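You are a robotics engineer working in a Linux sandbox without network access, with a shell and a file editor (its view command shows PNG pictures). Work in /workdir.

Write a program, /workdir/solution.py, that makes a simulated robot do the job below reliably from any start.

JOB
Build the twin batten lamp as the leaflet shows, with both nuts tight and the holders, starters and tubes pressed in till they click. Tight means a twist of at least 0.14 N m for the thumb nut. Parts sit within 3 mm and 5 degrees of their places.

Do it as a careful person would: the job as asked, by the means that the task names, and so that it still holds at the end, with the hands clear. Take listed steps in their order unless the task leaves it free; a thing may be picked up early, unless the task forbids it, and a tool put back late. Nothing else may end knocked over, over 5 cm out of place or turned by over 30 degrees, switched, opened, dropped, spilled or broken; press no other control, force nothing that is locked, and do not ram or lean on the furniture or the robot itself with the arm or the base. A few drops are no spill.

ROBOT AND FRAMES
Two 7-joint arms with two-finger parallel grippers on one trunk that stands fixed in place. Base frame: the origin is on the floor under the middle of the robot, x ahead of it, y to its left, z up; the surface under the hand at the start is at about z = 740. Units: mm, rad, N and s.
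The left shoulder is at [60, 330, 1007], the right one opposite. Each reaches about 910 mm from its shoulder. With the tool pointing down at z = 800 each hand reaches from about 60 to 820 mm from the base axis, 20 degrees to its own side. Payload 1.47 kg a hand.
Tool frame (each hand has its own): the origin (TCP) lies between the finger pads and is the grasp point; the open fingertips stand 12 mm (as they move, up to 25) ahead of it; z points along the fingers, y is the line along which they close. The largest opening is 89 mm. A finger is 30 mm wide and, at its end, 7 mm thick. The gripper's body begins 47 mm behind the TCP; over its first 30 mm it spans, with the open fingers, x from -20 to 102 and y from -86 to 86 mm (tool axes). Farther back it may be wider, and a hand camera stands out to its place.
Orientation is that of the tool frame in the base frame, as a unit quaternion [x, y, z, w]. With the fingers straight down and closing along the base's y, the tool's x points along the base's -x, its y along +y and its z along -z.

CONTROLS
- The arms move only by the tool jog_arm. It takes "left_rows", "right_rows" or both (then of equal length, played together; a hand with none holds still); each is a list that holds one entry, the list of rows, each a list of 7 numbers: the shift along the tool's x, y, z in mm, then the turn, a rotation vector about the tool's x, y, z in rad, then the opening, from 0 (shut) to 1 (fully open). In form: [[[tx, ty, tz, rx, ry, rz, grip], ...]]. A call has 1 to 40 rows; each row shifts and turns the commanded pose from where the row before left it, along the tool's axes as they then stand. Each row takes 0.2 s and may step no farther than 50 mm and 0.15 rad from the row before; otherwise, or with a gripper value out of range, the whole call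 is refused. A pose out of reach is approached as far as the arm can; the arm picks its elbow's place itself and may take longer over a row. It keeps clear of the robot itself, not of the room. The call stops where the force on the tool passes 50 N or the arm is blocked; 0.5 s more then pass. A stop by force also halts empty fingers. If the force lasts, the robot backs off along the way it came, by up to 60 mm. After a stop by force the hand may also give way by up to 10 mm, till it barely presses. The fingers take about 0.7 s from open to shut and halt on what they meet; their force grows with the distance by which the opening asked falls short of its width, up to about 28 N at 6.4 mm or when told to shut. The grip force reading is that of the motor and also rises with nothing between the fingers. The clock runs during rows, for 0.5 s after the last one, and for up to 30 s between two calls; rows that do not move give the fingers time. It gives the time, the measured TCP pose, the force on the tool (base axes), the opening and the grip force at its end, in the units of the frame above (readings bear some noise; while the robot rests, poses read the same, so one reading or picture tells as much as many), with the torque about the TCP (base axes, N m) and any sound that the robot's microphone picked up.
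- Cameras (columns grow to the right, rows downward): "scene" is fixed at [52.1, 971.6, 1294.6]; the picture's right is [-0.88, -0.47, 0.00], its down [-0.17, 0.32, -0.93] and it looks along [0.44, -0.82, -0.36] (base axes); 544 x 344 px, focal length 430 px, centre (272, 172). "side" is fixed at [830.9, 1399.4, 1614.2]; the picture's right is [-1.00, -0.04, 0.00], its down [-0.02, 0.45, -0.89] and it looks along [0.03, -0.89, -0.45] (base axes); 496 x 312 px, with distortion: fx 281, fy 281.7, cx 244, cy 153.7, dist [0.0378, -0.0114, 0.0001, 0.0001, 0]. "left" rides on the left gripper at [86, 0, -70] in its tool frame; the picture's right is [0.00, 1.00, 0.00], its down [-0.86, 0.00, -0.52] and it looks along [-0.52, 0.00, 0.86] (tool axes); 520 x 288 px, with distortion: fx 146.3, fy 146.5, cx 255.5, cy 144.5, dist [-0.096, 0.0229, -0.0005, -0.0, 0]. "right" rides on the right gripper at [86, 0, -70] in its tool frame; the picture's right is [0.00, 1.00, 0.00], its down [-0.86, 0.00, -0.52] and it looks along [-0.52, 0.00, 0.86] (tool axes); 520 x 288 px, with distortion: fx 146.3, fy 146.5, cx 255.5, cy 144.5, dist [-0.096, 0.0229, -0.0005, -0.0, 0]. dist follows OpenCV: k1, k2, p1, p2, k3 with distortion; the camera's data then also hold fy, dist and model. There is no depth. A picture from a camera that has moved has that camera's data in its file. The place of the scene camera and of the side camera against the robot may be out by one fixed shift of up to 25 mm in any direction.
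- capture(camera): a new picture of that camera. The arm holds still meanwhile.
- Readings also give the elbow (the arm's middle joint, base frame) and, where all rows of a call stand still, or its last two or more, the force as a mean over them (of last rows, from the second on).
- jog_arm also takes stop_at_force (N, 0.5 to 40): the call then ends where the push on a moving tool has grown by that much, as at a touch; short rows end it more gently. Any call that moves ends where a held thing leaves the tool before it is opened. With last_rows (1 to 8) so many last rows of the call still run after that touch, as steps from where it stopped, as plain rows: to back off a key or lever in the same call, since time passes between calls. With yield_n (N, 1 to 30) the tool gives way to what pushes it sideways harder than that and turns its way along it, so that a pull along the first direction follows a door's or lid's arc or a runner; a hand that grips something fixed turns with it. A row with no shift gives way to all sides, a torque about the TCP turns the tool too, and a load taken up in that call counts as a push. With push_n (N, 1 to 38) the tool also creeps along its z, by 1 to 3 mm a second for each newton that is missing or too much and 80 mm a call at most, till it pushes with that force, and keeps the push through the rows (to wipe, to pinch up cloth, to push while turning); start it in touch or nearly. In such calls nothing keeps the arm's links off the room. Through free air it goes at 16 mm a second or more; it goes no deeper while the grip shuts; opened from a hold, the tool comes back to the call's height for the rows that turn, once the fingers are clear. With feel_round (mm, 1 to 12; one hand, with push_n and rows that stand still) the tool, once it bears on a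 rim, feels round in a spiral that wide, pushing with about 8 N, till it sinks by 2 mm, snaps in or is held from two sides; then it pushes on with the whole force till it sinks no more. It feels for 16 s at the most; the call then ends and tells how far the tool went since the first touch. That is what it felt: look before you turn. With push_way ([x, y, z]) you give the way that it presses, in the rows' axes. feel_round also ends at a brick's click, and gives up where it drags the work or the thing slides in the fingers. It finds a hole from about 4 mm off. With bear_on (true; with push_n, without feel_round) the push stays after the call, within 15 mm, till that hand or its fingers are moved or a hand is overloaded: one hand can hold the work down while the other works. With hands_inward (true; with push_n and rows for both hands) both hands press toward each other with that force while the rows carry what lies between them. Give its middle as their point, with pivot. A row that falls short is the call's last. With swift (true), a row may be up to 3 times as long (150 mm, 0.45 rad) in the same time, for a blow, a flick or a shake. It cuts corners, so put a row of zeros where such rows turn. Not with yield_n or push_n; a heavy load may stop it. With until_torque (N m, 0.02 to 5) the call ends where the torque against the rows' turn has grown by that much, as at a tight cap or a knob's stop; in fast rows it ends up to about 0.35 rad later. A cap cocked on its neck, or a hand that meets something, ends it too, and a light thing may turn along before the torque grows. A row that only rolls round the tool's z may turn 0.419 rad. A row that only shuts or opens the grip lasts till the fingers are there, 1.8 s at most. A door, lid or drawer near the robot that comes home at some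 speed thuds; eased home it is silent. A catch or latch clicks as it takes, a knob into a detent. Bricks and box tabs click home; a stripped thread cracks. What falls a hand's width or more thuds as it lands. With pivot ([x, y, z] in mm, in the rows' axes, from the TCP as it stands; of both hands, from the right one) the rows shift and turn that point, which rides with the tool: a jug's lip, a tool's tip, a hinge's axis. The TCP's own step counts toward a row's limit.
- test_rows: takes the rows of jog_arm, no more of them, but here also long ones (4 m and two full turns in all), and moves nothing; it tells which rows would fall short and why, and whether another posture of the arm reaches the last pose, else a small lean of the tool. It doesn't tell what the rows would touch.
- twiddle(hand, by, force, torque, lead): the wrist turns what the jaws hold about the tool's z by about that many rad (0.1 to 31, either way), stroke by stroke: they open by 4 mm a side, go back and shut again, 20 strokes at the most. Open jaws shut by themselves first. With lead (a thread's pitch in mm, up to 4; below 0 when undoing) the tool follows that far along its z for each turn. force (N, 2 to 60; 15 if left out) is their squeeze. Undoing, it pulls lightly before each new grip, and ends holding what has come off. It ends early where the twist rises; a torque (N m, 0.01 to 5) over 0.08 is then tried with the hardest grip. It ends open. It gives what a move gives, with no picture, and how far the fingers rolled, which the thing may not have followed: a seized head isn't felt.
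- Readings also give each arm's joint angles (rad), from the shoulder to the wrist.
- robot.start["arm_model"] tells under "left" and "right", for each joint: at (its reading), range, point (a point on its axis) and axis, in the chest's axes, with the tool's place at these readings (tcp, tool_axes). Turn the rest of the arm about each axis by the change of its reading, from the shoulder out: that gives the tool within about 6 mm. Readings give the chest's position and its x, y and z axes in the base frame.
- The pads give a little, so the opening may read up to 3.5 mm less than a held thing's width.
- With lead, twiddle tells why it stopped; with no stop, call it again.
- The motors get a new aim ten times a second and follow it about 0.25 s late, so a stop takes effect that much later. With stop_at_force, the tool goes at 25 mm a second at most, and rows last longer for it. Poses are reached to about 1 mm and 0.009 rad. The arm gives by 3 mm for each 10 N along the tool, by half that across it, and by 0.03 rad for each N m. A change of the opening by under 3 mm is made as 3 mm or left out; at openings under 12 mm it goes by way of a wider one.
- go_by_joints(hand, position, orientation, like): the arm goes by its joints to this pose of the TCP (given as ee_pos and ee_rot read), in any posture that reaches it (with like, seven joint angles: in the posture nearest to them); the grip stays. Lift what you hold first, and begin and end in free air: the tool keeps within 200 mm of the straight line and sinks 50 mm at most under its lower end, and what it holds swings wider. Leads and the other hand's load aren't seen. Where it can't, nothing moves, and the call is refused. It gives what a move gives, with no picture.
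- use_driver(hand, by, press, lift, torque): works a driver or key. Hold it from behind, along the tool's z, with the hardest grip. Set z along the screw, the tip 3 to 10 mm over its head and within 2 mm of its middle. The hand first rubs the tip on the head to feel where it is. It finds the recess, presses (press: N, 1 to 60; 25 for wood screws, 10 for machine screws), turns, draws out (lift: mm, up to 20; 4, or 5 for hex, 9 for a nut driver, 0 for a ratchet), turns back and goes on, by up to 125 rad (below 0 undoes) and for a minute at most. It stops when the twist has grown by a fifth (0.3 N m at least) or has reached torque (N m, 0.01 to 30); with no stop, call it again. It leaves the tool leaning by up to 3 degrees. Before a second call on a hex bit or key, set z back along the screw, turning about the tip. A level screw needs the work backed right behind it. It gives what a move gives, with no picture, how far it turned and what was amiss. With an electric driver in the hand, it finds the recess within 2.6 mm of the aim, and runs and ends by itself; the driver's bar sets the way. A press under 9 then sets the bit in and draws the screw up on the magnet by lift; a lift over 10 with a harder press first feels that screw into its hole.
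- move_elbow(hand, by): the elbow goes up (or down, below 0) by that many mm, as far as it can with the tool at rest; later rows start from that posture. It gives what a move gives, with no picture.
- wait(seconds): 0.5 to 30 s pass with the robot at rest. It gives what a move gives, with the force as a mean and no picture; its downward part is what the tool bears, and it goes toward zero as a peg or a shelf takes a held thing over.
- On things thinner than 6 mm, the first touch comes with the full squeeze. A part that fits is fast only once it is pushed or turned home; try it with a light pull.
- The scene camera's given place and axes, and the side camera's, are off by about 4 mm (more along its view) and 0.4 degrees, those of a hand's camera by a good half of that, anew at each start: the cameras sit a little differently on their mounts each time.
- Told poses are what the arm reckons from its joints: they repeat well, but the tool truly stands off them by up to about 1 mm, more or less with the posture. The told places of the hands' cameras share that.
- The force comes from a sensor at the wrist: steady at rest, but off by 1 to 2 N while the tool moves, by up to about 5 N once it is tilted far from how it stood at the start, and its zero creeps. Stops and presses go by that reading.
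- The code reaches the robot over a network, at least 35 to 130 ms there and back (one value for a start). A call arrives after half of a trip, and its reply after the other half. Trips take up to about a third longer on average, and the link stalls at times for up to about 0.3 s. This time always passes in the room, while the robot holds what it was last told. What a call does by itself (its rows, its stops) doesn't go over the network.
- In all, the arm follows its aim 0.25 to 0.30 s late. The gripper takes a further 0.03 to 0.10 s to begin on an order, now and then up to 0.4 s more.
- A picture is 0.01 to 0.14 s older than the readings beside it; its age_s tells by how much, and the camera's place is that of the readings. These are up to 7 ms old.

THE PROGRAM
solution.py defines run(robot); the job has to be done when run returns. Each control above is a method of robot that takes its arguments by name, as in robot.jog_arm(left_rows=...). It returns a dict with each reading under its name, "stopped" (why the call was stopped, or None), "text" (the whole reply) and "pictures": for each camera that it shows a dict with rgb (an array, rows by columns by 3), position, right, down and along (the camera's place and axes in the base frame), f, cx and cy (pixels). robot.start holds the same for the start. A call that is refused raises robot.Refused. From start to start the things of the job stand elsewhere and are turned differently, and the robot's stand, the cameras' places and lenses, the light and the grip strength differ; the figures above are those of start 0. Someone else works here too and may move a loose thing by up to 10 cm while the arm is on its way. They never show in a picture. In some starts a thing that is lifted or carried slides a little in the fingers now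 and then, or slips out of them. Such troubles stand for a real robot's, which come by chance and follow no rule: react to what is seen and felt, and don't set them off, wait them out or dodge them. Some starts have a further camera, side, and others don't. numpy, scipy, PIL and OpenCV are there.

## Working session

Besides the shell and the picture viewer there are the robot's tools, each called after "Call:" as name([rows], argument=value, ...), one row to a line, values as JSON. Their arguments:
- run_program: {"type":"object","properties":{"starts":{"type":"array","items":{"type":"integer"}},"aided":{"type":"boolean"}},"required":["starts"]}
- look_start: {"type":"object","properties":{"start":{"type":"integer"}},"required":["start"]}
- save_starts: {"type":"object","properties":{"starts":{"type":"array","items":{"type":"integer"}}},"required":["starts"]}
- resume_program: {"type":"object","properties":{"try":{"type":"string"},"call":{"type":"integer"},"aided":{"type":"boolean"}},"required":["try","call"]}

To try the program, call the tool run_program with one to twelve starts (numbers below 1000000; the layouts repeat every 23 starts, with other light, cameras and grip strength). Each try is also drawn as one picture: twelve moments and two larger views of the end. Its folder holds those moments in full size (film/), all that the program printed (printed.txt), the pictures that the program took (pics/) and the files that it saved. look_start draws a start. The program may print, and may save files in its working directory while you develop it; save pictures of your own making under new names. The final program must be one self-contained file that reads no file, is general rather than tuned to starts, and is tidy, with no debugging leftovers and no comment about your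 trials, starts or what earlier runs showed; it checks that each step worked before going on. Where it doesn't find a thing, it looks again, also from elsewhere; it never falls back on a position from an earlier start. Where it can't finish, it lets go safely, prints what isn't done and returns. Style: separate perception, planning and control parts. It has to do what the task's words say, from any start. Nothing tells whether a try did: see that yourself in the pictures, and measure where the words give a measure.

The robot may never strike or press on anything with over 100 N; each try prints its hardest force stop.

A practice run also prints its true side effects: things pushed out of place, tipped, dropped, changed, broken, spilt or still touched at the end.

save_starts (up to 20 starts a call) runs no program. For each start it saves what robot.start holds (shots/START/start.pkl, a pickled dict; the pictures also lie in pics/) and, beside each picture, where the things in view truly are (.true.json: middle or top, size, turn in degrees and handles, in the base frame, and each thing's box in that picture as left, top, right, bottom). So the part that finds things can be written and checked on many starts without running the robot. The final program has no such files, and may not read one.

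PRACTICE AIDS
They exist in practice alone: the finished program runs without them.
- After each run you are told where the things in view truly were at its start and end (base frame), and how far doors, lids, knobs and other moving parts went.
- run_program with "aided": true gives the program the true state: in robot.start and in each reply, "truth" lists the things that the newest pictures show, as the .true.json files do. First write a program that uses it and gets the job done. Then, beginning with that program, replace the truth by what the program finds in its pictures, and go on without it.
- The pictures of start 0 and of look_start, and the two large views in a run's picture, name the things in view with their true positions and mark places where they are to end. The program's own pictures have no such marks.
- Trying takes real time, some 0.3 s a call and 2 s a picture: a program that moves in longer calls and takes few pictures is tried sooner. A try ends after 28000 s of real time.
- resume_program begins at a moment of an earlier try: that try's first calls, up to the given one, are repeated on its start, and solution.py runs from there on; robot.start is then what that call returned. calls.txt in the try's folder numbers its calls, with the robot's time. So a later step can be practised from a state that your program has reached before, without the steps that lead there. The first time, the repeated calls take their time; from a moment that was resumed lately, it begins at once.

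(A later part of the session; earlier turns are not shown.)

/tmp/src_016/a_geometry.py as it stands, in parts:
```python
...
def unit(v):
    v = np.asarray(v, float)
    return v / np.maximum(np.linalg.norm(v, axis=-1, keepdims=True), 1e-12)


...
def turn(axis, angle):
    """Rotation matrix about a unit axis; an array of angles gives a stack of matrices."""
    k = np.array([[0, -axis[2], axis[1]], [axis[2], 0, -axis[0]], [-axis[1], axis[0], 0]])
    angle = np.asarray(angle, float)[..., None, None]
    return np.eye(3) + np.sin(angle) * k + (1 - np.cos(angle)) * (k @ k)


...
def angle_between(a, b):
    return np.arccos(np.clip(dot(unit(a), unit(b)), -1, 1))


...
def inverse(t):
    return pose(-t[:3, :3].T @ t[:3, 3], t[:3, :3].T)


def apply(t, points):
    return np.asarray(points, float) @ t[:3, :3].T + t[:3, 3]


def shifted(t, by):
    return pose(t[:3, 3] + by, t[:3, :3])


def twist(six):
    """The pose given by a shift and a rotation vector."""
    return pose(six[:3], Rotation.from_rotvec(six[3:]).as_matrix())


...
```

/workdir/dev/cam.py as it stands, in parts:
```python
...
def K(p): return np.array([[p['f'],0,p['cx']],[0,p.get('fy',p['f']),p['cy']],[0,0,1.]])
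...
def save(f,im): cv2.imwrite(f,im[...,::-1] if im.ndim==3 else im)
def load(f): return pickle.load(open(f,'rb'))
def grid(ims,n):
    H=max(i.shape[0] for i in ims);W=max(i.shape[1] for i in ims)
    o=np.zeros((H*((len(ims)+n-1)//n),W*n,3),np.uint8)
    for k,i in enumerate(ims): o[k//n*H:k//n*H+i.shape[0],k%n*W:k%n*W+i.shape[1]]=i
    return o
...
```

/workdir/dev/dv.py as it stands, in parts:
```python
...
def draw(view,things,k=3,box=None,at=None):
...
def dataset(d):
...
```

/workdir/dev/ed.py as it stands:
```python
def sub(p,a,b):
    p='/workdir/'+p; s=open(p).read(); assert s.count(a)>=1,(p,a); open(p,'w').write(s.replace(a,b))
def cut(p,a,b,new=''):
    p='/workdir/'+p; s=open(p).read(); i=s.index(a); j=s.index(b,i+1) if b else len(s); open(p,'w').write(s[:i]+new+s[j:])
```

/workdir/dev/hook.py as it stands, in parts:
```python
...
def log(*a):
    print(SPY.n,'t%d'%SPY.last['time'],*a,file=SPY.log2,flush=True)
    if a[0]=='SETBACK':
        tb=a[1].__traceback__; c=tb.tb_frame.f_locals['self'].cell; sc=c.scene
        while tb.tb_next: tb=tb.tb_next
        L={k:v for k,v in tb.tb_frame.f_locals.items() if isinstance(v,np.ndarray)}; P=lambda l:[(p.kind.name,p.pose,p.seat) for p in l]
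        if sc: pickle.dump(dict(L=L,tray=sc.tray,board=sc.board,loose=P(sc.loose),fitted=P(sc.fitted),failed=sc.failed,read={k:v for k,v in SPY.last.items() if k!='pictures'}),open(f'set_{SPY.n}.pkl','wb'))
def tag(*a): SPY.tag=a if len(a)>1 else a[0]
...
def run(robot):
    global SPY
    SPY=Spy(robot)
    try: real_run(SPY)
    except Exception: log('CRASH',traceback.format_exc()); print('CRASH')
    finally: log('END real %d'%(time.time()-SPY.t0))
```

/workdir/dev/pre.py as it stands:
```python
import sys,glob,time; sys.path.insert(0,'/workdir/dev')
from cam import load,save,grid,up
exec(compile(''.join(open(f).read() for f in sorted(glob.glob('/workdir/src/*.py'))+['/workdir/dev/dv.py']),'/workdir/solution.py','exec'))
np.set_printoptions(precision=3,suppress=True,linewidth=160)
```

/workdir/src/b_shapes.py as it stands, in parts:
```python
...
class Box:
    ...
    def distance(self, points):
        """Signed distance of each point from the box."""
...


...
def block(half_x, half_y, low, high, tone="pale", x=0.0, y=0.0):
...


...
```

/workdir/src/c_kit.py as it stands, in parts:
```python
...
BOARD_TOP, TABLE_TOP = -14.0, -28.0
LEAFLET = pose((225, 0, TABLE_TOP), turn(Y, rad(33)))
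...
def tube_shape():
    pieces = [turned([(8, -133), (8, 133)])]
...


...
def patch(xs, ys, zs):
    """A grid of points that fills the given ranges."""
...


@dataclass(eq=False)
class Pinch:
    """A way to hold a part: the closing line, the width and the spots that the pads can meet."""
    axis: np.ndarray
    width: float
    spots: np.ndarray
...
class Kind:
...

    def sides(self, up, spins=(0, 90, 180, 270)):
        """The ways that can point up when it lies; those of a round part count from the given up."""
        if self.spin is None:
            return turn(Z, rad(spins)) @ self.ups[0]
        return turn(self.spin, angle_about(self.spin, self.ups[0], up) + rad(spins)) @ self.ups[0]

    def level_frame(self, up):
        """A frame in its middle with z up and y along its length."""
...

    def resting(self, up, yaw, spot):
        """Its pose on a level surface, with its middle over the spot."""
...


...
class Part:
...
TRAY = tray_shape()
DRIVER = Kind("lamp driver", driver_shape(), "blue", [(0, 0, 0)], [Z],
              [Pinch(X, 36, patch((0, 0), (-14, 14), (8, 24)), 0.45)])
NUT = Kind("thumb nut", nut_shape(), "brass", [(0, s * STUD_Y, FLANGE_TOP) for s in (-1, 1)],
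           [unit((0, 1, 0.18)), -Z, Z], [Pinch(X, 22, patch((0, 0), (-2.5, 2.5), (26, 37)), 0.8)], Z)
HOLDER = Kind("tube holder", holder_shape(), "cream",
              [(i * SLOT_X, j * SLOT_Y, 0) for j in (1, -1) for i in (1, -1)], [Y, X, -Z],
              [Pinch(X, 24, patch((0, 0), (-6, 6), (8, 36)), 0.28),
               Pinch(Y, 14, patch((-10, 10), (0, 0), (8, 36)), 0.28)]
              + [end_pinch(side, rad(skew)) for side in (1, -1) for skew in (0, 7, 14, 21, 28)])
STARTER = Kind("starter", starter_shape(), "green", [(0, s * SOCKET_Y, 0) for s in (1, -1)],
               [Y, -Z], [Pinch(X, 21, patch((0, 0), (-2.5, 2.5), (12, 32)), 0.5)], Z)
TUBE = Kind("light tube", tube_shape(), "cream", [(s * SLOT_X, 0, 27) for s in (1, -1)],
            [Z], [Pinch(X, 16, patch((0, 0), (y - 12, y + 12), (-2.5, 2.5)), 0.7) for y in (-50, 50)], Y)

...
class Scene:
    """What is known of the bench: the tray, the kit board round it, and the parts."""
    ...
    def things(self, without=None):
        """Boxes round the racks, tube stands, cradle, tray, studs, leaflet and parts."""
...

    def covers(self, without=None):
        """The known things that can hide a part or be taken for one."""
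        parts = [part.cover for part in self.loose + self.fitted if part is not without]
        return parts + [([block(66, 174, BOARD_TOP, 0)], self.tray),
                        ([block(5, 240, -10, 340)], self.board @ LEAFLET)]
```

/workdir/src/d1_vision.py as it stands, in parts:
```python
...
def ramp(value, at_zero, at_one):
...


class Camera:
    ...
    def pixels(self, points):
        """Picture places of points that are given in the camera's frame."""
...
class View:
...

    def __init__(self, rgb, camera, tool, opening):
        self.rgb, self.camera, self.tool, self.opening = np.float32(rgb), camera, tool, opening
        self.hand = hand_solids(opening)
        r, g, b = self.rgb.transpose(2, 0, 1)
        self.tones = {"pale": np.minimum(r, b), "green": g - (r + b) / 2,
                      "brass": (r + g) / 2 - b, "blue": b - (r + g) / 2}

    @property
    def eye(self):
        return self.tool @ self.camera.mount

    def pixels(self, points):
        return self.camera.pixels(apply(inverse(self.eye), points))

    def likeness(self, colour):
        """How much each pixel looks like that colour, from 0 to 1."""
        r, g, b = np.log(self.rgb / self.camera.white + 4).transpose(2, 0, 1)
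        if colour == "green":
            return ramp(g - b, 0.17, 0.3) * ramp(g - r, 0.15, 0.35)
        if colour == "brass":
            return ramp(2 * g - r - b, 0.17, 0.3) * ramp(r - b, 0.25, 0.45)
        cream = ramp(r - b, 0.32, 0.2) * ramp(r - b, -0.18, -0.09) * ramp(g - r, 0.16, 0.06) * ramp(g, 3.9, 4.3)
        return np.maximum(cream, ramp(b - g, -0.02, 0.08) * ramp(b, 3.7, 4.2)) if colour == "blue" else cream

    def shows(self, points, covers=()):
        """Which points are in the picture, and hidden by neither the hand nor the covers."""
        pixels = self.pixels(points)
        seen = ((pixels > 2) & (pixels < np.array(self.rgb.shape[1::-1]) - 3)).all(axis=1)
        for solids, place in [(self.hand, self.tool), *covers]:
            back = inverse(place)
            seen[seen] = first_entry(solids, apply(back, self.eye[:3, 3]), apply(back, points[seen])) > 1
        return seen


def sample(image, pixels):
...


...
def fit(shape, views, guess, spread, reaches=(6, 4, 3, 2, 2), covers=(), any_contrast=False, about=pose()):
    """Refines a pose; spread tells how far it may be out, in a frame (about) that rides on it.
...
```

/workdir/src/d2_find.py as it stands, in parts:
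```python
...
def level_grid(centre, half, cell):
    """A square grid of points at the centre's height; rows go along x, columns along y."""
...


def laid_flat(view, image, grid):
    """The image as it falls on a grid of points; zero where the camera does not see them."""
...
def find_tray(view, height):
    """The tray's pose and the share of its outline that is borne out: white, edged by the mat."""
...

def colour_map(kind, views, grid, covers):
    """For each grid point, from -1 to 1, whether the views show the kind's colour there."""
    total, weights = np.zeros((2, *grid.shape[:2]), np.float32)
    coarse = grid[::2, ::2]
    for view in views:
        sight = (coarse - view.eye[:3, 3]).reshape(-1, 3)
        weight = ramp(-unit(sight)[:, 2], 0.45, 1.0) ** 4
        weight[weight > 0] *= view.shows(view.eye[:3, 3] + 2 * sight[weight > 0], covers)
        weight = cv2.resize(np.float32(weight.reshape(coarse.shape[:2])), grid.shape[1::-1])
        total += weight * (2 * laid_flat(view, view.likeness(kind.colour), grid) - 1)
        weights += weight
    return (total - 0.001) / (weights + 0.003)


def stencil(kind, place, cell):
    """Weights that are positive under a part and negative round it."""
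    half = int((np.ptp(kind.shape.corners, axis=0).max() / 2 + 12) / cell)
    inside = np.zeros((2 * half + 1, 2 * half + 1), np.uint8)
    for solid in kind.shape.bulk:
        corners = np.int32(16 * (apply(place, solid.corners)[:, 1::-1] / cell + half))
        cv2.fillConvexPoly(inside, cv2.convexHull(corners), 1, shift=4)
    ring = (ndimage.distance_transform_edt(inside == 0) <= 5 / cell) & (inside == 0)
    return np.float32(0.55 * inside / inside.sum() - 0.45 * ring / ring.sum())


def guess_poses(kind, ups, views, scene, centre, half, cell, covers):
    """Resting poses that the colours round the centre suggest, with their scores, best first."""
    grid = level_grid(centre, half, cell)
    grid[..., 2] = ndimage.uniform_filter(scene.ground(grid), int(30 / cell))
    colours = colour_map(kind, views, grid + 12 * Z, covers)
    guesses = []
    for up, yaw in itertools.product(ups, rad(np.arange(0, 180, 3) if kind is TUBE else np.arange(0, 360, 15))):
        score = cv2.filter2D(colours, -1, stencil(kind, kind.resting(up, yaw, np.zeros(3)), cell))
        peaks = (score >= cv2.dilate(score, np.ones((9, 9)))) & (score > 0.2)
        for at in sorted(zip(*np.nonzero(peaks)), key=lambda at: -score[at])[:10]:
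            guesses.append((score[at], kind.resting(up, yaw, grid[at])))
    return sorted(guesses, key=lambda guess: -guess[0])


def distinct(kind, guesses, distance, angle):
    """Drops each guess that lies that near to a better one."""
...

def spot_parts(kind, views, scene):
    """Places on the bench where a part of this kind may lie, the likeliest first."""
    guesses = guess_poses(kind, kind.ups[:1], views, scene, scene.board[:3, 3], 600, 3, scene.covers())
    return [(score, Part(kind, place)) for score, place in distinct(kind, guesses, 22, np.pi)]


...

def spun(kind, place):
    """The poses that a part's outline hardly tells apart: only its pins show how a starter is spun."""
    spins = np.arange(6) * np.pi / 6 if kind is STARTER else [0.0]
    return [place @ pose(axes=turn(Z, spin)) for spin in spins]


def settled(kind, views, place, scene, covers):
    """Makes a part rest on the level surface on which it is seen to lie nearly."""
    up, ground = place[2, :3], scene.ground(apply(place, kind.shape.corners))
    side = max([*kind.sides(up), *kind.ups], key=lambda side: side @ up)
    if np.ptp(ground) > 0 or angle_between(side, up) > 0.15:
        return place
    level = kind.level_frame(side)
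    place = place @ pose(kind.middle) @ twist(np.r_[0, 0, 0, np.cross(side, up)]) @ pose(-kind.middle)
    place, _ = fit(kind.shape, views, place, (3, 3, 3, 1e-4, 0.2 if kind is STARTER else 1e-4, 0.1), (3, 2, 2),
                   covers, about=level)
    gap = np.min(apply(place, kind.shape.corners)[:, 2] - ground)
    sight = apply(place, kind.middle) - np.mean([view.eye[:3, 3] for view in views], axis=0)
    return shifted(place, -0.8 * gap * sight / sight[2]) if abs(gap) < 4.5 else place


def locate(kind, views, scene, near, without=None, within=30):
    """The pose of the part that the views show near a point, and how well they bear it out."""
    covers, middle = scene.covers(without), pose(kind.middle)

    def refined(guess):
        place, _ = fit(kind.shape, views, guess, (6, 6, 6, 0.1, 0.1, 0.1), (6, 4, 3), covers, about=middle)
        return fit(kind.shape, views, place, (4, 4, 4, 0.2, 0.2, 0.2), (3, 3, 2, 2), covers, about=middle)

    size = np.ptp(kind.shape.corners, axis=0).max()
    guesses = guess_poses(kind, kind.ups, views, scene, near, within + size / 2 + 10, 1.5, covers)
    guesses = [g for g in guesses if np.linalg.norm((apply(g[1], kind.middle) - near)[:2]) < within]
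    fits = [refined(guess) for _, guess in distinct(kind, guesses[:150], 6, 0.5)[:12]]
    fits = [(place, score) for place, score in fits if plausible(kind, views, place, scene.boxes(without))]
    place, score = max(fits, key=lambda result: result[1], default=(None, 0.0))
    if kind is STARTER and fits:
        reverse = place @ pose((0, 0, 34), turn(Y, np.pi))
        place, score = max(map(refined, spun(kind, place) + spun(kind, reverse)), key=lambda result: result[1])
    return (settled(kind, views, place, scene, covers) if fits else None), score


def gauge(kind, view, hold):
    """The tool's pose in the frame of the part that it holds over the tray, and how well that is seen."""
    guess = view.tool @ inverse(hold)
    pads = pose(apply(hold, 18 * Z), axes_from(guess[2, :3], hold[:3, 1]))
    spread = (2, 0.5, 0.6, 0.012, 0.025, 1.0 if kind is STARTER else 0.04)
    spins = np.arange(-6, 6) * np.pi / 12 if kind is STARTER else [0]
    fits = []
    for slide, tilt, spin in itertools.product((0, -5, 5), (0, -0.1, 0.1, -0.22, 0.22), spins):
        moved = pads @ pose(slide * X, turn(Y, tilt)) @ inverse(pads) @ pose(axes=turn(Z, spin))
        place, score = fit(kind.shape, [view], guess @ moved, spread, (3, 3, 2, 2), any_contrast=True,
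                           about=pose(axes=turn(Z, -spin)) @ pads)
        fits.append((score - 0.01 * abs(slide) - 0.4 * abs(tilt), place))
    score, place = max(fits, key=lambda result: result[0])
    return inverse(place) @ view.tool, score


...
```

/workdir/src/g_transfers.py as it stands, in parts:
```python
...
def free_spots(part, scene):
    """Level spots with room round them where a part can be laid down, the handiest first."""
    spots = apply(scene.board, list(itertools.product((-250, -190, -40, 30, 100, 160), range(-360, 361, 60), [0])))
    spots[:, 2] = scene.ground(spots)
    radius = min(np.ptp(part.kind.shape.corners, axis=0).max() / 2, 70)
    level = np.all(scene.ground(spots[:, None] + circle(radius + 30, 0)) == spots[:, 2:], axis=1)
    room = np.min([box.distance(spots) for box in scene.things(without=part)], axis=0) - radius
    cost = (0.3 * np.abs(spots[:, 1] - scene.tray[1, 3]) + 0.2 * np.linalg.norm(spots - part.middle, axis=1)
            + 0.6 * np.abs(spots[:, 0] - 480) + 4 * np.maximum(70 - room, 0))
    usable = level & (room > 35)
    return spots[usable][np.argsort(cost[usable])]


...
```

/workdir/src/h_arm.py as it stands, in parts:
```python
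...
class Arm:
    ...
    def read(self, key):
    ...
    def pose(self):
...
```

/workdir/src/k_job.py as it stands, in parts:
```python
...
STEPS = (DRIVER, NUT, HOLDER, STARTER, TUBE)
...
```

```bash
cd /workdir && sed -i 's/traceback.format_exc())/traceback.format_exc()[-900:])/' dev/hook.py; grep -E '^[0-9]+ t[0-9]+ ' runs/017_start21/log.txt > /tmp/l && cp /tmp/l runs/017_start21/log.txt
sed -n '600,612p' runs/017_start21/spy.txt | sed -E 's/ rt[0-9]+//; s/F \[[^]]*\] //' | cut -c1-150; echo; sed -n '140,149p' runs/017_start13/spy.txt | sed -E 's/ rt[0-9]+//; s/F \[[^]]*\] //' | cut -c1-210; grep -c REFUSED runs/01[67]*/spy.txt | sed 's/runs.//; s/.spy.txt//' | tr '\n' ' '; grep "seen with" runs/017_start13/log.txt | tail -4;  grep "seen with" runs/017_start21/log.txt | tail -2
```

```text
600 capture left
601 go_b l 1190.8 [555.0, 178.2, 1014.3] w 88.8 {'dq': 0.09, 'q': [-0.723, -0.332, 0.813, 2.512, -1.075, -0.234, -0.895]} 
602 go_by_joints REFUSED it found no way there; nothing moved
603 go_b l 1192.4 [447.5, 206.7, 915.5] w 88.8 {'dq': 0.05, 'q': [-1.101, -0.476, 1.016, 2.564, -1.813, -0.611, -0.855]} 
604 go_by_joints REFUSED it found no way there; nothing moved
605 go_b l 1193.7 [353.6, 257.2, 863.9] w 88.8 {'dq': 0.04, 'q': [-1.307, -0.552, 1.134, 2.595, -2.169, -0.812, -0.829]} 
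606 go_by_joints REFUSED it found no way there; nothing moved
607 jog_ l 1196.3 [237.3, 314.7, 851.6] w 88.8  
608 capture left
609 jog_ l 1197.4 [237.4, 364.9, 851.5] w 88.8  
610 capture left
611 go_by_joints REFUSED it found no way there; nothing moved
612 go_by_joints REFUSED it found no way there; nothing moved

140 capture right
141 jog_ r 208.9 [315.5, -200.5, 857.2] w 89.0  
142 capture right
143 go_b r 211.3 [359.0, -94.8, 795.1] w 89.0 {'dq': 0.04, 'q': [-0.677, 0.058, 1.52, 2.712, 1.466, -0.01, 1.468]} 
144 go_by_joints REFUSED it found no way there; nothing moved
145 go_b r 213.0 [294.6, -160.5, 797.7] w 89.0 {'dq': 0.01, 'q': [-0.81, 0.384, 1.799, 2.737, 1.991, -0.548, 1.058]} 
146 go_by_joints REFUSED it found no way there; nothing moved
147 go_b r 214.2 [234.6, -200.8, 818.1] w 89.0 {'dq': 0.02, 'q': [-0.876, 0.553, 1.95, 2.759, 2.239, -0.82, 0.883]} 
148 go_by_joints REFUSED it found no way there; nothing moved
149 jog_ r 215.7 [188.2, -231.3, 846.5] w 89.0  
016_start1:0 016_start10:0 016_start11:3 016_start12:1 016_start14:1 016_start2:4 016_start3:2 016_start4:1 016_start5:1 016_start6:1 016_start8:0 016_start9:1 017_start13:12 017_start15:12 017_start16:0 017_start17:2 017_start18:0 017_start19:0 017_start20:6 017_start21:977 017_start22:1 017_start7:3 189 t273 light tube near [722.  33. 762.] seen with score 0.00
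193 t277 light tube near [566.  36. 776.] seen with score 0.71
205 t293 lamp driver near [ 155. -354.  753.] seen with score 0.00
211 t304 lamp driver near [155. 402. 753.] seen with score 0.11
600 t1188 light tube near [535.  63. 770.] seen with score 0.00
610 t1197 light tube near [166. 339. 748.] seen with score 0.23
```

```bash
cd /workdir && cat > /tmp/t.py <<'E'
exec(open('/workdir/dev/pre.py').read())
for s in (19,22):
    V,tray=dataset(f'/workdir/runs/017_start{s}'); T=tray['left']@LEAFLET
    G=apply(T,np.stack(np.meshgrid([0],np.arange(-240,240,1.5),np.arange(0,100,1.5),indexing='ij'),-1)[0]); ref=None; o=[]
    for v in V:
        vis=v.shows(G[::8,::8].reshape(-1,3)).mean()
        if vis<.45: continue
        im=laid_flat(v,v.rgb[...,1],G); im=np.where(cv2.erode(im,np.ones((15,15)))>0,np.clip(im/(cv2.blur(im,(9,9))+1)-1,-.2,.2),0).astype(np.float32)
        if ref is None: ref=im
        c=cv2.matchTemplate(cv2.copyMakeBorder(im,25,25,25,25,0),ref,cv2.TM_CCORR); i=np.unravel_index(c.argmax(),c.shape)
        o.append('%d:%d,%d'%(v.n,(i[0]-25)*1.5,(i[1]-25)*1.5))
    print(s,' '.join(o))
ims=[]
for n in (0,2,8,11,13,17,19,21):
    V,tray=dataset(f'/workdir/data/{n}'); S=[v for v in V if v.tag=='survey']; g=level_grid(np.array([550,0,740.]),750,5); tot=0; W=0
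    for v in S:
        w=(v.shows(g.reshape(-1,3))*unit(v.eye[:3,3]-g.reshape(-1,3))[:,2]**8).reshape(g.shape[:2])[...,None]; tot=tot+w*laid_flat(v,v.rgb,g); W=W+w
    im=np.uint8(tot/(W+1e-12))[40:260].copy()
    for x in (200,300,400): cv2.line(im,(0,x//5),(300,x//5),(255,0,0),1)
    ims.append(im[::-1,::-1])
save('/tmp/a.png',grid(ims,4))
E
OMP_NUM_THREADS=1 python3 /tmp/t.py | cut -c1-1200
```

```text
19 5:0,0 8:1,1 11:0,1 16:-27,0 19:0,0 22:-1,0 42:1,4 44:1,4 52:4,1 95:-1,1 117:4,0 123:1,3 126:0,0 166:-1,0 191:0,6 193:1,4 218:0,1 221:0,1 300:0,3 315:1,0 336:1,3 346:0,3 357:0,-1 388:0,3 401:6,6 422:0,4 424:6,4 443:0,3 509:0,3 560:0,3 585:-37,3 593:1,4 611:0,1
22 5:0,0 9:0,0 12:1,0 17:-37,0 20:1,-1 23:0,-1 38:0,4 40:0,6 52:4,1 58:4,1 60:3,1 99:-1,0 121:4,1 128:1,1 131:1,0 175:0,6 177:0,6 206:-37,1 209:-37,1 263:0,0 266:0,0 298:0,0 301:0,0 350:1,0 353:1,0 403:0,0 406:3,1 436:-3,-1 454:-30,10 461:1,0 464:0,-1 509:-37,-12 549:0,1 578:-37,1 580:-37,3 585:1,4 587:1,4 592:-37,1 594:-37,3 599:0,6 609:1,6 611:0,4 636:1,4 656:0,4
```

View /tmp/a.png

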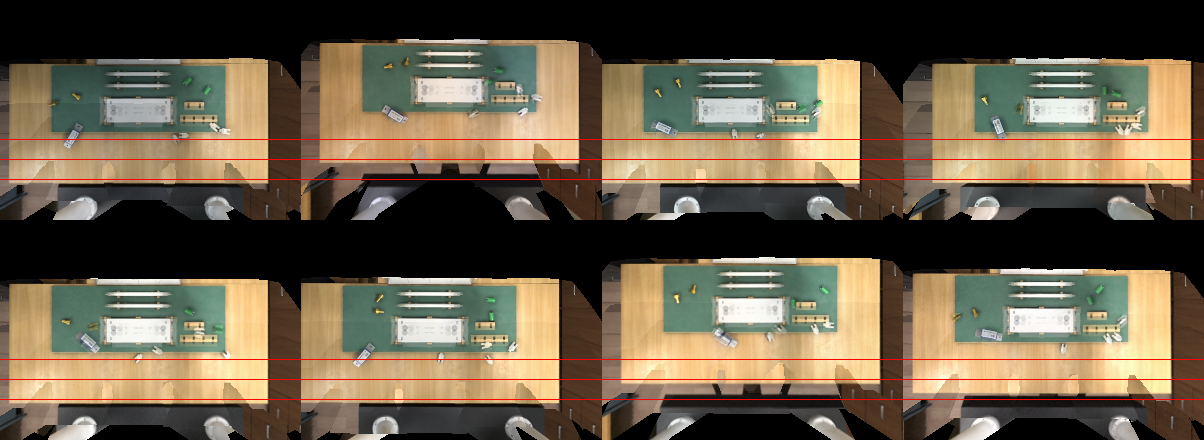

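```bash
cd /workdir && cat > /tmp/t.py <<'E'
exec(open('/workdir/dev/pre.py').read()); ims=[]
for s,ns in ((16,(151,329,434,532)),(17,(167,299)),(19,(509,)),(20,(532,667)),(21,(450,)),(22,(599,656))):
    V,tray=dataset(f'/workdir/runs/017_start{s}')
    for n in ns:
        v=[v for v in V if v.n>n and v.tag[0]=='dropped'][0]; k={k.name:k for k in STEPS}[v.tag[1]]
        im=draw(v,[],k=1 if k is TUBE else 2 if k is DRIVER else 3,box=140,at=v.pixels(apply(v.tag[2],k.middle)[None])[0]); cv2.putText(im,f'{s}:{n}',(2,14),0,.5,(255,255,0),1); ims.append(im)
save('/tmp/a.png',grid(ims,4))
E
OMP_NUM_THREADS=1 python3 /tmp/t.py; for s in 20 21 7; do grep -E "heard" runs/017_start$s/spy.txt | awk '$1>390{printf "%s %s; ",$1,$NF}'; echo; done
```

```text
407 snap']; 444 snap']; 561 snap']; 671 snap']; 
```

View /tmp/a.png

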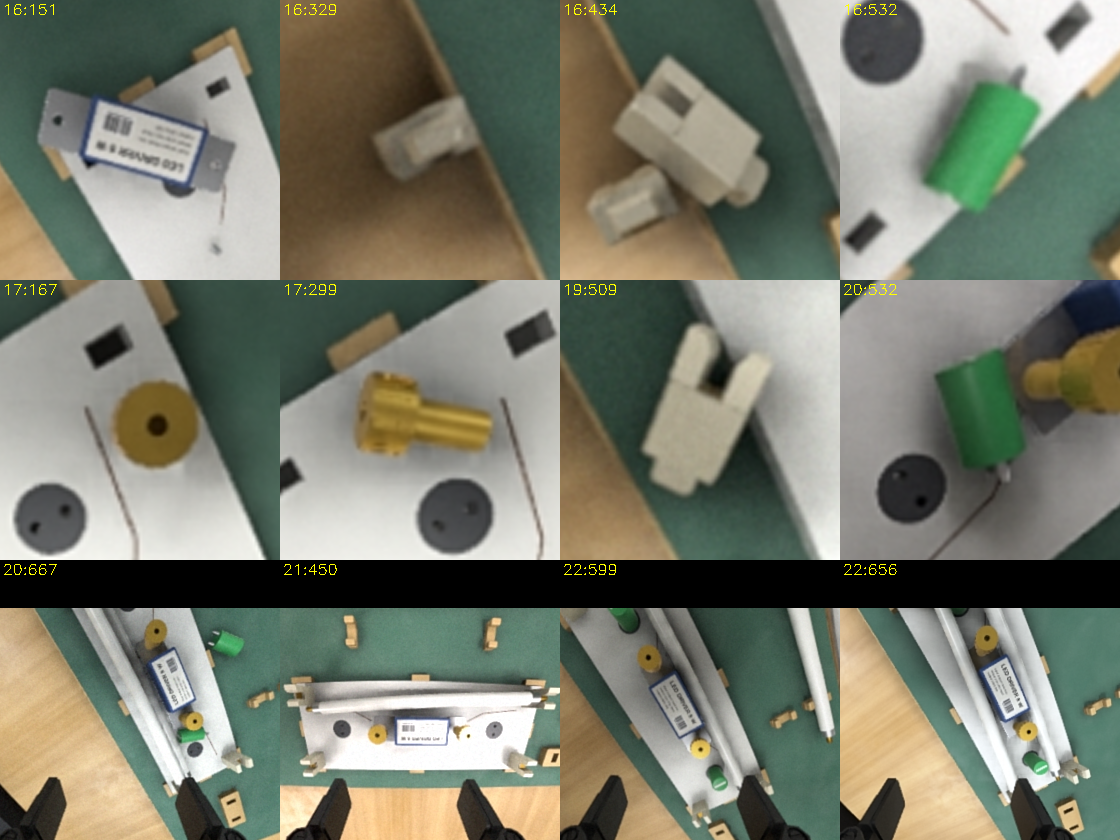

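```bash
cd /workdir && python3 - <<'E'
exec(open('dev/ed.py').read())
cut('src/d1_vision.py','    def likeness','    def shows','''    def likeness(self, colour, on_tray=False):
        """How much each pixel looks like a part of that colour, from 0 to 1.

        On the white tray a pale part is told by less: its blue case, its tint or its shading.
        """
        r, g, b = np.log(self.rgb / self.camera.white + 4).transpose(2, 0, 1)
        if colour == "green":
            return ramp(g - b, 0.17, 0.3) * ramp(g - r, 0.15, 0.35)
        if colour == "brass":
            return ramp(2 * g - r - b, 0.17, 0.3) * ramp(r - b, 0.25, 0.45)
        pale = ramp(r - b, 0.32, 0.2) * ramp(r - b, -0.18, -0.09) * ramp(g - r, 0.16, 0.06) * ramp(g, 3.9, 4.3)
        if not on_tray:
            return np.maximum(pale, ramp(b - g, -0.02, 0.08) * ramp(b, 3.7, 4.2)) if colour == "blue" else pale
        if colour == "blue":
            return ndimage.binary_fill_holes(ndimage.binary_dilation(b - np.maximum(r, g) > 0.15))
        if colour == "cream":
            return ramp(r - b, 0.04, 0.09) * ramp(r - b, 0.4, 0.3) * ramp(g - r, 0.16, 0.06)
        return pale * ramp(g - ndimage.grey_opening(ndimage.gaussian_filter(g, 0.7), 17), 0.02, 0.08)

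''')
sub('src/c_kit.py','tube_shape(), "cream"','tube_shape(), "white"')
cut('src/c_kit.py','            [Z], [Pinch(X, 16','\n\n\n@dataclass(eq=False)\nclass Scene','''            [Z], [Pinch(X, 16, patch((0, 0), (y - 12, y + 12), (-2.5, 2.5)), 0.7, abs(abs(y) - 50) / 25)
                  for y in (-83, -50, 0, 50, 83)], Y)''')
cut('src/c_kit.py','    def covers(self',None,'''    def over_tray(self, point):
        return np.all(np.abs(apply(inverse(self.tray), point)[:2]) < (72, 180))

    def on_bench(self, point):
        """Whether a point is over the table, before the leaflet, and not too near the robot's trunk."""
        x, y, _ = apply(inverse(self.board), point)
        return -350 < x < 300 and abs(y) < 630 and np.linalg.norm(point[:2]) > 270

    def covers(self, without=None, on_tray=False):
        """The known things that can hide a part or be taken for one."""
        covers = [part.cover for part in self.loose + self.fitted if part is not without]
        covers += [] if on_tray else [([block(66, 174, BOARD_TOP, 0)], self.tray)]
        return covers + [([block(5, 260, -10, 340)], self.board @ LEAFLET)]

    def move_to(self, tray):
        """Takes the tray, with the board under it and all that is fitted to it, to a new pose."""
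        for part in self.fitted:
            part.pose = tray @ inverse(self.tray) @ part.pose
        self.tray = self.board = tray
''')
sub('src/c_kit.py','''    def sides(self''','''    @property
    def length(self):
        return np.ptp(self.shape.corners, axis=0).max()

    def sides(self''')
sub('src/g_transfers.py','np.ptp(part.kind.shape.corners, axis=0).max()','part.kind.length')
sub('src/d2_find.py','np.ptp(kind.shape.corners, axis=0).max() / 2','kind.length / 2')
sub('src/d2_find.py','\n\n\n\ndef colour_map(kind, views, grid, covers):','''


def follow_tray(views, scene):
    """The tray's present pose, from views of which the first is from right above it."""
    covers, found = [part.cover for part in scene.fitted], find_tray(views[0], scene.tray[2, 3])[0]
    fits = [fit(TRAY, views, guess, (10, 10, 1e-3, 1e-5, 1e-5, 0.1), covers=covers)
            for guess in (scene.tray, shifted(found, (scene.tray - found)[2, 3] * Z))]
    return max(fits, key=lambda result: result[1])


def colour_map(kind, views, grid, covers, on_tray):''')
sub('src/d2_find.py','view.likeness(kind.colour), grid)','view.likeness(kind.colour, on_tray), grid)')
sub('src/d2_find.py','half, cell, covers):','half, cell, covers, on_tray):')
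sub('src/d2_find.py','grid + 12 * Z, covers)','grid + 12 * Z, covers, on_tray)')
cut('src/d2_find.py','def spot_parts','def spun','''def spot_parts(kind, views, scene, on_tray):
    """Parts of this kind that the views suggest, on the tray or else round it; the likeliest first."""
    guesses = guess_poses(kind, kind.ups, views, scene, scene.board[:3, 3], 360 if on_tray else 630, 3,
                          scene.covers(on_tray=on_tray), on_tray)
    parts = [Part(kind, place) for _, place in distinct(kind, guesses, 22, np.pi)]
    return [part for part in parts if (scene.over_tray if on_tray else scene.on_bench)(part.middle)]


def colour_share(colour, views, points, on_tray):
    """The share of the points that show in that colour."""
    shares = np.concatenate([sample(np.float32(view.likeness(colour, on_tray)), view.pixels(points)[None])
                             [0, view.shows(points)] for view in views])
    return shares.sum() / max(len(shares), 1)


def plausible(kind, views, place, boxes, on_tray):
    """Whether a part in that pose shows in its colour and does not lie within other things."""
    points = apply(place, kind.shape.core)
    sunk = np.min([box.distance(points) for box in boxes], axis=0) < -1
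    return sunk.mean() < 0.2 and colour_share(kind.colour, views, points, on_tray) > 0.5


''')
cut('src/d2_find.py','def settled','def gauge','''def settled(kind, views, place, scene, **manner):
    """Makes a part rest on the level surface on which it is seen to lie nearly."""
    up, ground = place[2, :3], scene.ground(apply(place, kind.shape.corners))
    side = max([*kind.sides(up), *kind.ups], key=lambda side: side @ up)
    if np.ptp(ground) > 0 or angle_between(side, up) * kind.length > 6.5:
        return place
    place = place @ pose(kind.middle) @ twist(np.r_[0, 0, 0, np.cross(side, up)]) @ pose(-kind.middle)
    place, _ = fit(kind.shape, views, place, (3, 3, 3, 1e-4, 0.2 if kind is STARTER else 1e-4, 0.1), (3, 2, 2),
                   about=kind.level_frame(side), **manner)
    gap = np.min(apply(place, kind.shape.corners)[:, 2] - ground)
    sight = apply(place, kind.middle) - np.mean([view.eye[:3, 3] for view in views], axis=0)
    return shifted(place, -0.8 * gap * sight / sight[2]) if abs(gap) < 4.5 else place


def locate(part, views, scene, on_tray, within=30):
    """The pose in which the views show a part near its last known place, and how well they bear it out."""
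    kind, covers, boxes = part.kind, scene.covers(part, on_tray), scene.boxes(part)
    manner = {"covers": covers, "any_contrast": on_tray and kind not in (NUT, STARTER)}

    def refined(guess):
        about = pose(kind.middle)
        place, _ = fit(kind.shape, views, guess, (6, 6, 6, 0.1, 0.1, 0.1), (6, 4, 3), about=about, **manner)
        return fit(kind.shape, views, place, (4, 4, 4, 0.2, 0.2, 0.2), (3, 3, 2, 2), about=about, **manner)

    guesses = guess_poses(kind, kind.ups, views, scene, part.middle, within + kind.length / 2 + 10, 1.5, covers, on_tray)
    guesses = [g for g in guesses if np.linalg.norm((apply(g[1], kind.middle) - part.middle)[:2]) < within]
    fits = [refined(guess) for _, guess in distinct(kind, guesses[:150], 6, 0.5)[:12]]
    fits = [(place, score) for place, score in fits if plausible(kind, views, place, boxes, on_tray)]
    if not fits:
        return None, 0.0
    place, score = max(fits, key=lambda result: result[1])
    if kind is STARTER:
        reverse = place @ pose((0, 0, 34), turn(Y, np.pi))
        place, score = max(map(refined, spun(kind, place) + spun(kind, reverse)), key=lambda result: result[1])
    return settled(kind, views, place, scene, **manner), score


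''')
sub('src/d2_find.py','def guess_poses(kind, ups, views','def guess_poses(kind, views')
sub('src/d2_find.py','guess_poses(kind, kind.ups, views','guess_poses(kind, views')
sub('src/d2_find.py','itertools.product(ups, rad','itertools.product(kind.ups, rad')
E
cat > dev/t_drop.py <<'E'
exec(open('/workdir/dev/pre.py').read()); K={k.name:k for k in STEPS}; ims=[]
for d in sorted(glob.glob('/workdir/runs/017_*')):
    V=None
    for f in sorted(glob.glob(d+'/drop_*.pkl')):
        s=load(f); t=s['truth']; k=K[t['name']]; n=int(f.split('_')[-1][:-4])
        if not any(a in k.name for a in sys.argv[1].split(',')): continue
        if V is None: V,tray=dataset(d)
        c=np.array(t['centre']); order=(TUBE,DRIVER,NUT,STARTER,HOLDER)
        sc=Scene(s['tray'],s['board'],[Part(K[a],T) for a,T,_ in s['loose'] if order.index(K[a])<order.index(k)],[Part(K[a],T,se) for a,T,se in s['fitted']])
        S=[v for v in V if v.tag=='survey' and v.n<n and v.eye[2,3]>1015][-6:]; C=[v for v in V if v.tag[0]=='dropped' and n-5<v.n<=n]
        on=bool(sc.over_tray(c)); t0=time.time(); P=spot_parts(k,S,sc,on); r=next((i for i,p in enumerate(P) if np.linalg.norm((p.middle-c)[:2])<25),None)
        p=P[r] if r is not None else Part(k,k.resting(k.ups[0],0,c-8*Z)); T,score=locate(p,C,sc,on)
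        print(d[-2:],n,k.name[-5:],apply(inverse(sc.tray),c).round(),'rank',r,'/',len(P),'%.2f'%score,T is not None and ((apply(T,k.middle)-c).round(1),round(np.degrees(np.arccos(T[2,2]))),t['tilt']),'%.0fs'%(time.time()-t0))
        if T is not None: ims.append(draw(C[0],[(k.shape,T,on)],k=2,box=200))
if ims: save('/tmp/a.png',grid(ims,4))
E
export OMP_NUM_THREADS=1; (python3 dev/t_drop.py driver,nut,starter,light > /tmp/o1 2>&1 & python3 dev/t_drop.py holder; wait; cat /tmp/o1) 2>&1 | sed 's/array//' | tail -50
```

```text
16 235 older [-157.   60.  -15.] rank 2 / 25 0.82 (([-0.3,  0. , -1.2]), 90, 90) 2s
16 335 older [-126. -112.   -4.] rank None / 29 0.68 (([ 0.5,  0.7, -0.4]), 180, 180) 2s
16 438 older [-101. -106.   -0.] rank 2 / 32 0.47 (([-0.8, -0.2, -1.3]), 91, 90) 2s
17 369 older [-83. -17.  -3.] rank 3 / 21 0.92 (([ 0.3, -0.4, -0.2]), 91, 90) 2s
17 442 older [-83. -17.  -3.] rank 3 / 34 0.90 (([ 0.3, -0.5, -0.8]), 91, 90) 2s
17 493 older [-91.  94.  -7.] rank 0 / 34 0.91 (([ 0.4,  0.2, -0.1]), 90, 90) 2s
18 327 older [-100.  -99.   -7.] rank 2 / 29 0.87 (([ 1.4, -0.5, -0.3]), 89, 90) 2s
19 306 older [-92. -83.  -7.] rank 2 / 30 0.88 (([-0.7, -0.1, -2.1]), 92, 90) 2s
19 350 older [-124.   59.  -21.] rank 1 / 31 0.93 (([-0.2,  0.3, -0.7]), 89, 90) 2s
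19 392 older [-81.  59.  -7.] rank 3 / 34 0.82 (([-1.1, -0.1,  0. ]), 90, 90) 2s
19 449 older [ -14. -201.   -2.] rank 2 / 29 0.78 (([-0.1, -0. , -0. ]), 90, 90) 2s
19 515 older [-81. -64.  -0.] rank 3 / 32 0.84 (([ 0.1,  0.8, -1.4]), 71, 71) 2s
15 143 river [ 20. 195.   9.] rank 0 / 9 0.72 (([-0.3, -0.3,  0.4]), 10, 9) 1s
16 155 river [-15. 148.  14.] rank None / 0 0.79 (([-0.4, -0.7,  0.4]), 1, 0) 1s
16 539 arter [   0. -155.   11.] rank 0 / 1 0.53 (([-6. , -1.8, -0.3]), 90, 90) 2s
16 644  tube [95. -4. -5.] rank 1 / 11 0.84 (([-0.8, -0.4, -1.1]), 9, 68) 1s
17 171 b nut [ 42. 128.  19.] rank 0 / 2 0.77 (([ 0.3, -0.9, 26.8]), 180, 0) 1s
17 235 b nut [ 42. 128.  19.] rank 0 / 2 0.78 (([-0.1, -0.7, 26.9]), 180, 0) 1s
17 303 b nut [  3. 146.   9.] rank 0 / 1 0.81 (([0.9, 0. , 0.7]), 80, 81) 1s
18 176 b nut [ 13. 148.   9.] rank 0 / 2 0.83 (([-0.2, -0.9,  0.1]), 80, 81) 1s
18 242 b nut [  9. 102.   9.] rank 0 / 4 0.77 (([-1.2, -0.3, -0. ]), 80, 81) 1s
19 566 arter [  38. -222.   -4.] rank 0 / 2 0.63 (([0.1, 0.2, 0.8]), 90, 90) 2s
19 617 arter [-146. -104.  -18.] rank 0 / 2 0.73 (([0.2, 0.1, 0.6]), 90, 90) 2s
20 422 arter [-192.   12.  -18.] rank 0 / 2 0.67 (([-0.8,  0.8,  0.1]), 90, 90) 3s
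20 474 arter [ -15. -100.   10.] rank 0 / 1 0.75 (([-0.5,  0.3,  0.2]), 90, 90) 2s
20 538 arter [ -6. -81.  10.] rank 0 / 1 0.61 (([-0.2,  0.2,  0.3]), 90, 90) 2s
20 609  tube [-46.  -1.  27.] rank 0 / 11 0.59 (([-0. , 10.3, -1.9]), 1, 23) 1s
20 671  tube [-46.  -1.  27.] rank 3 / 13 0.61 (([-0. ,  9.4, -3. ]), 1, 23) 1s
21 454  tube [38.  0. 17.] rank 0 / 13 0.75 (([-0. , -5.9, -6.5]), 6, 112) 1s
21 536  tube [-46.   1.  27.] rank 0 / 16 0.56 (([-2.3, 15.7, 15.3]), 18, 16) 1s
22 605  tube [ 28. -10.   8.] rank 3 / 11 0.75 (([-0.1, -0. , -0.1]), 1, 35) 2s
22 660  tube [-31.   2.  17.] rank 3 / 20 0.68 (([-0.1, -1.6, -0. ]), 3, 4) 2s
t7 743  tube [-45.   1.  26.] rank None / 4 0.56 (([-0.1,  7.3, -1. ]), 0, 23) 1s
t7 807  tube [47.  0. 26.] rank 0 / 5 0.70 (([ -0.4, -15.3,   2.5]), 3, 22) 1s
```

```bash
cd /workdir; wc -l src/*.py; ls dev runs | head -100
```

```text
   91 src/a_geometry.py
  121 src/b_shapes.py
  245 src/c_kit.py
  172 src/d1_vision.py
  189 src/d2_find.py
   92 src/e_kinematics.py
   89 src/f_paths.py
  203 src/g_transfers.py
  166 src/h_arm.py
  154 src/i_cell.py
  234 src/j_skills.py
  116 src/k_job.py
 1872 total
dev:
base.py
base2.py
cam.py
cams0.pkl
caps.py
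drop.py
dv.py
e1.py
e2.py
e3.py
e4.py
e5.py
e6.py
e_drop.py
ed.py
fake.py
fix0.pkl
h.py
hook.py
layouts.pkl
lint.py
mk_layouts.py
moved.py
p.sh
pre.py
show.py
sm.py
st.py
t_cal.py
t_cal2.py
t_cal3.py
t_drop.py
t_g.py
t_g2.py
t_hand.py
t_kin.py
t_loc.py
t_m.py
t_m2.py
t_plan.py
t_sur.py
t_tilt.py
v0.py
x.sh

runs:
003_start0
004_start0
005_start0
006_start0
007_start0
008_start0
008_start2
009_start1
009_start2
009_start6
010_start10
010_start12
010_start13
010_start15
010_start18
010_start19
010_start3
010_start4
010_start8
010_start9
011_start0
011_start11
011_start14
011_start16
011_start17
011_start20
011_start21
011_start22
011_start5
011_start7
012_start0
013_start0
013_start7
013_start9
014_start0
014_start4
014_start7
014_start9
015_start1
015_start10
015_start11
015_start12
015_start14
015_start2
015_start3
015_start4
015_start5
015_start6
015_start8
015_start9
016_start1
016_start10
016_start11
```

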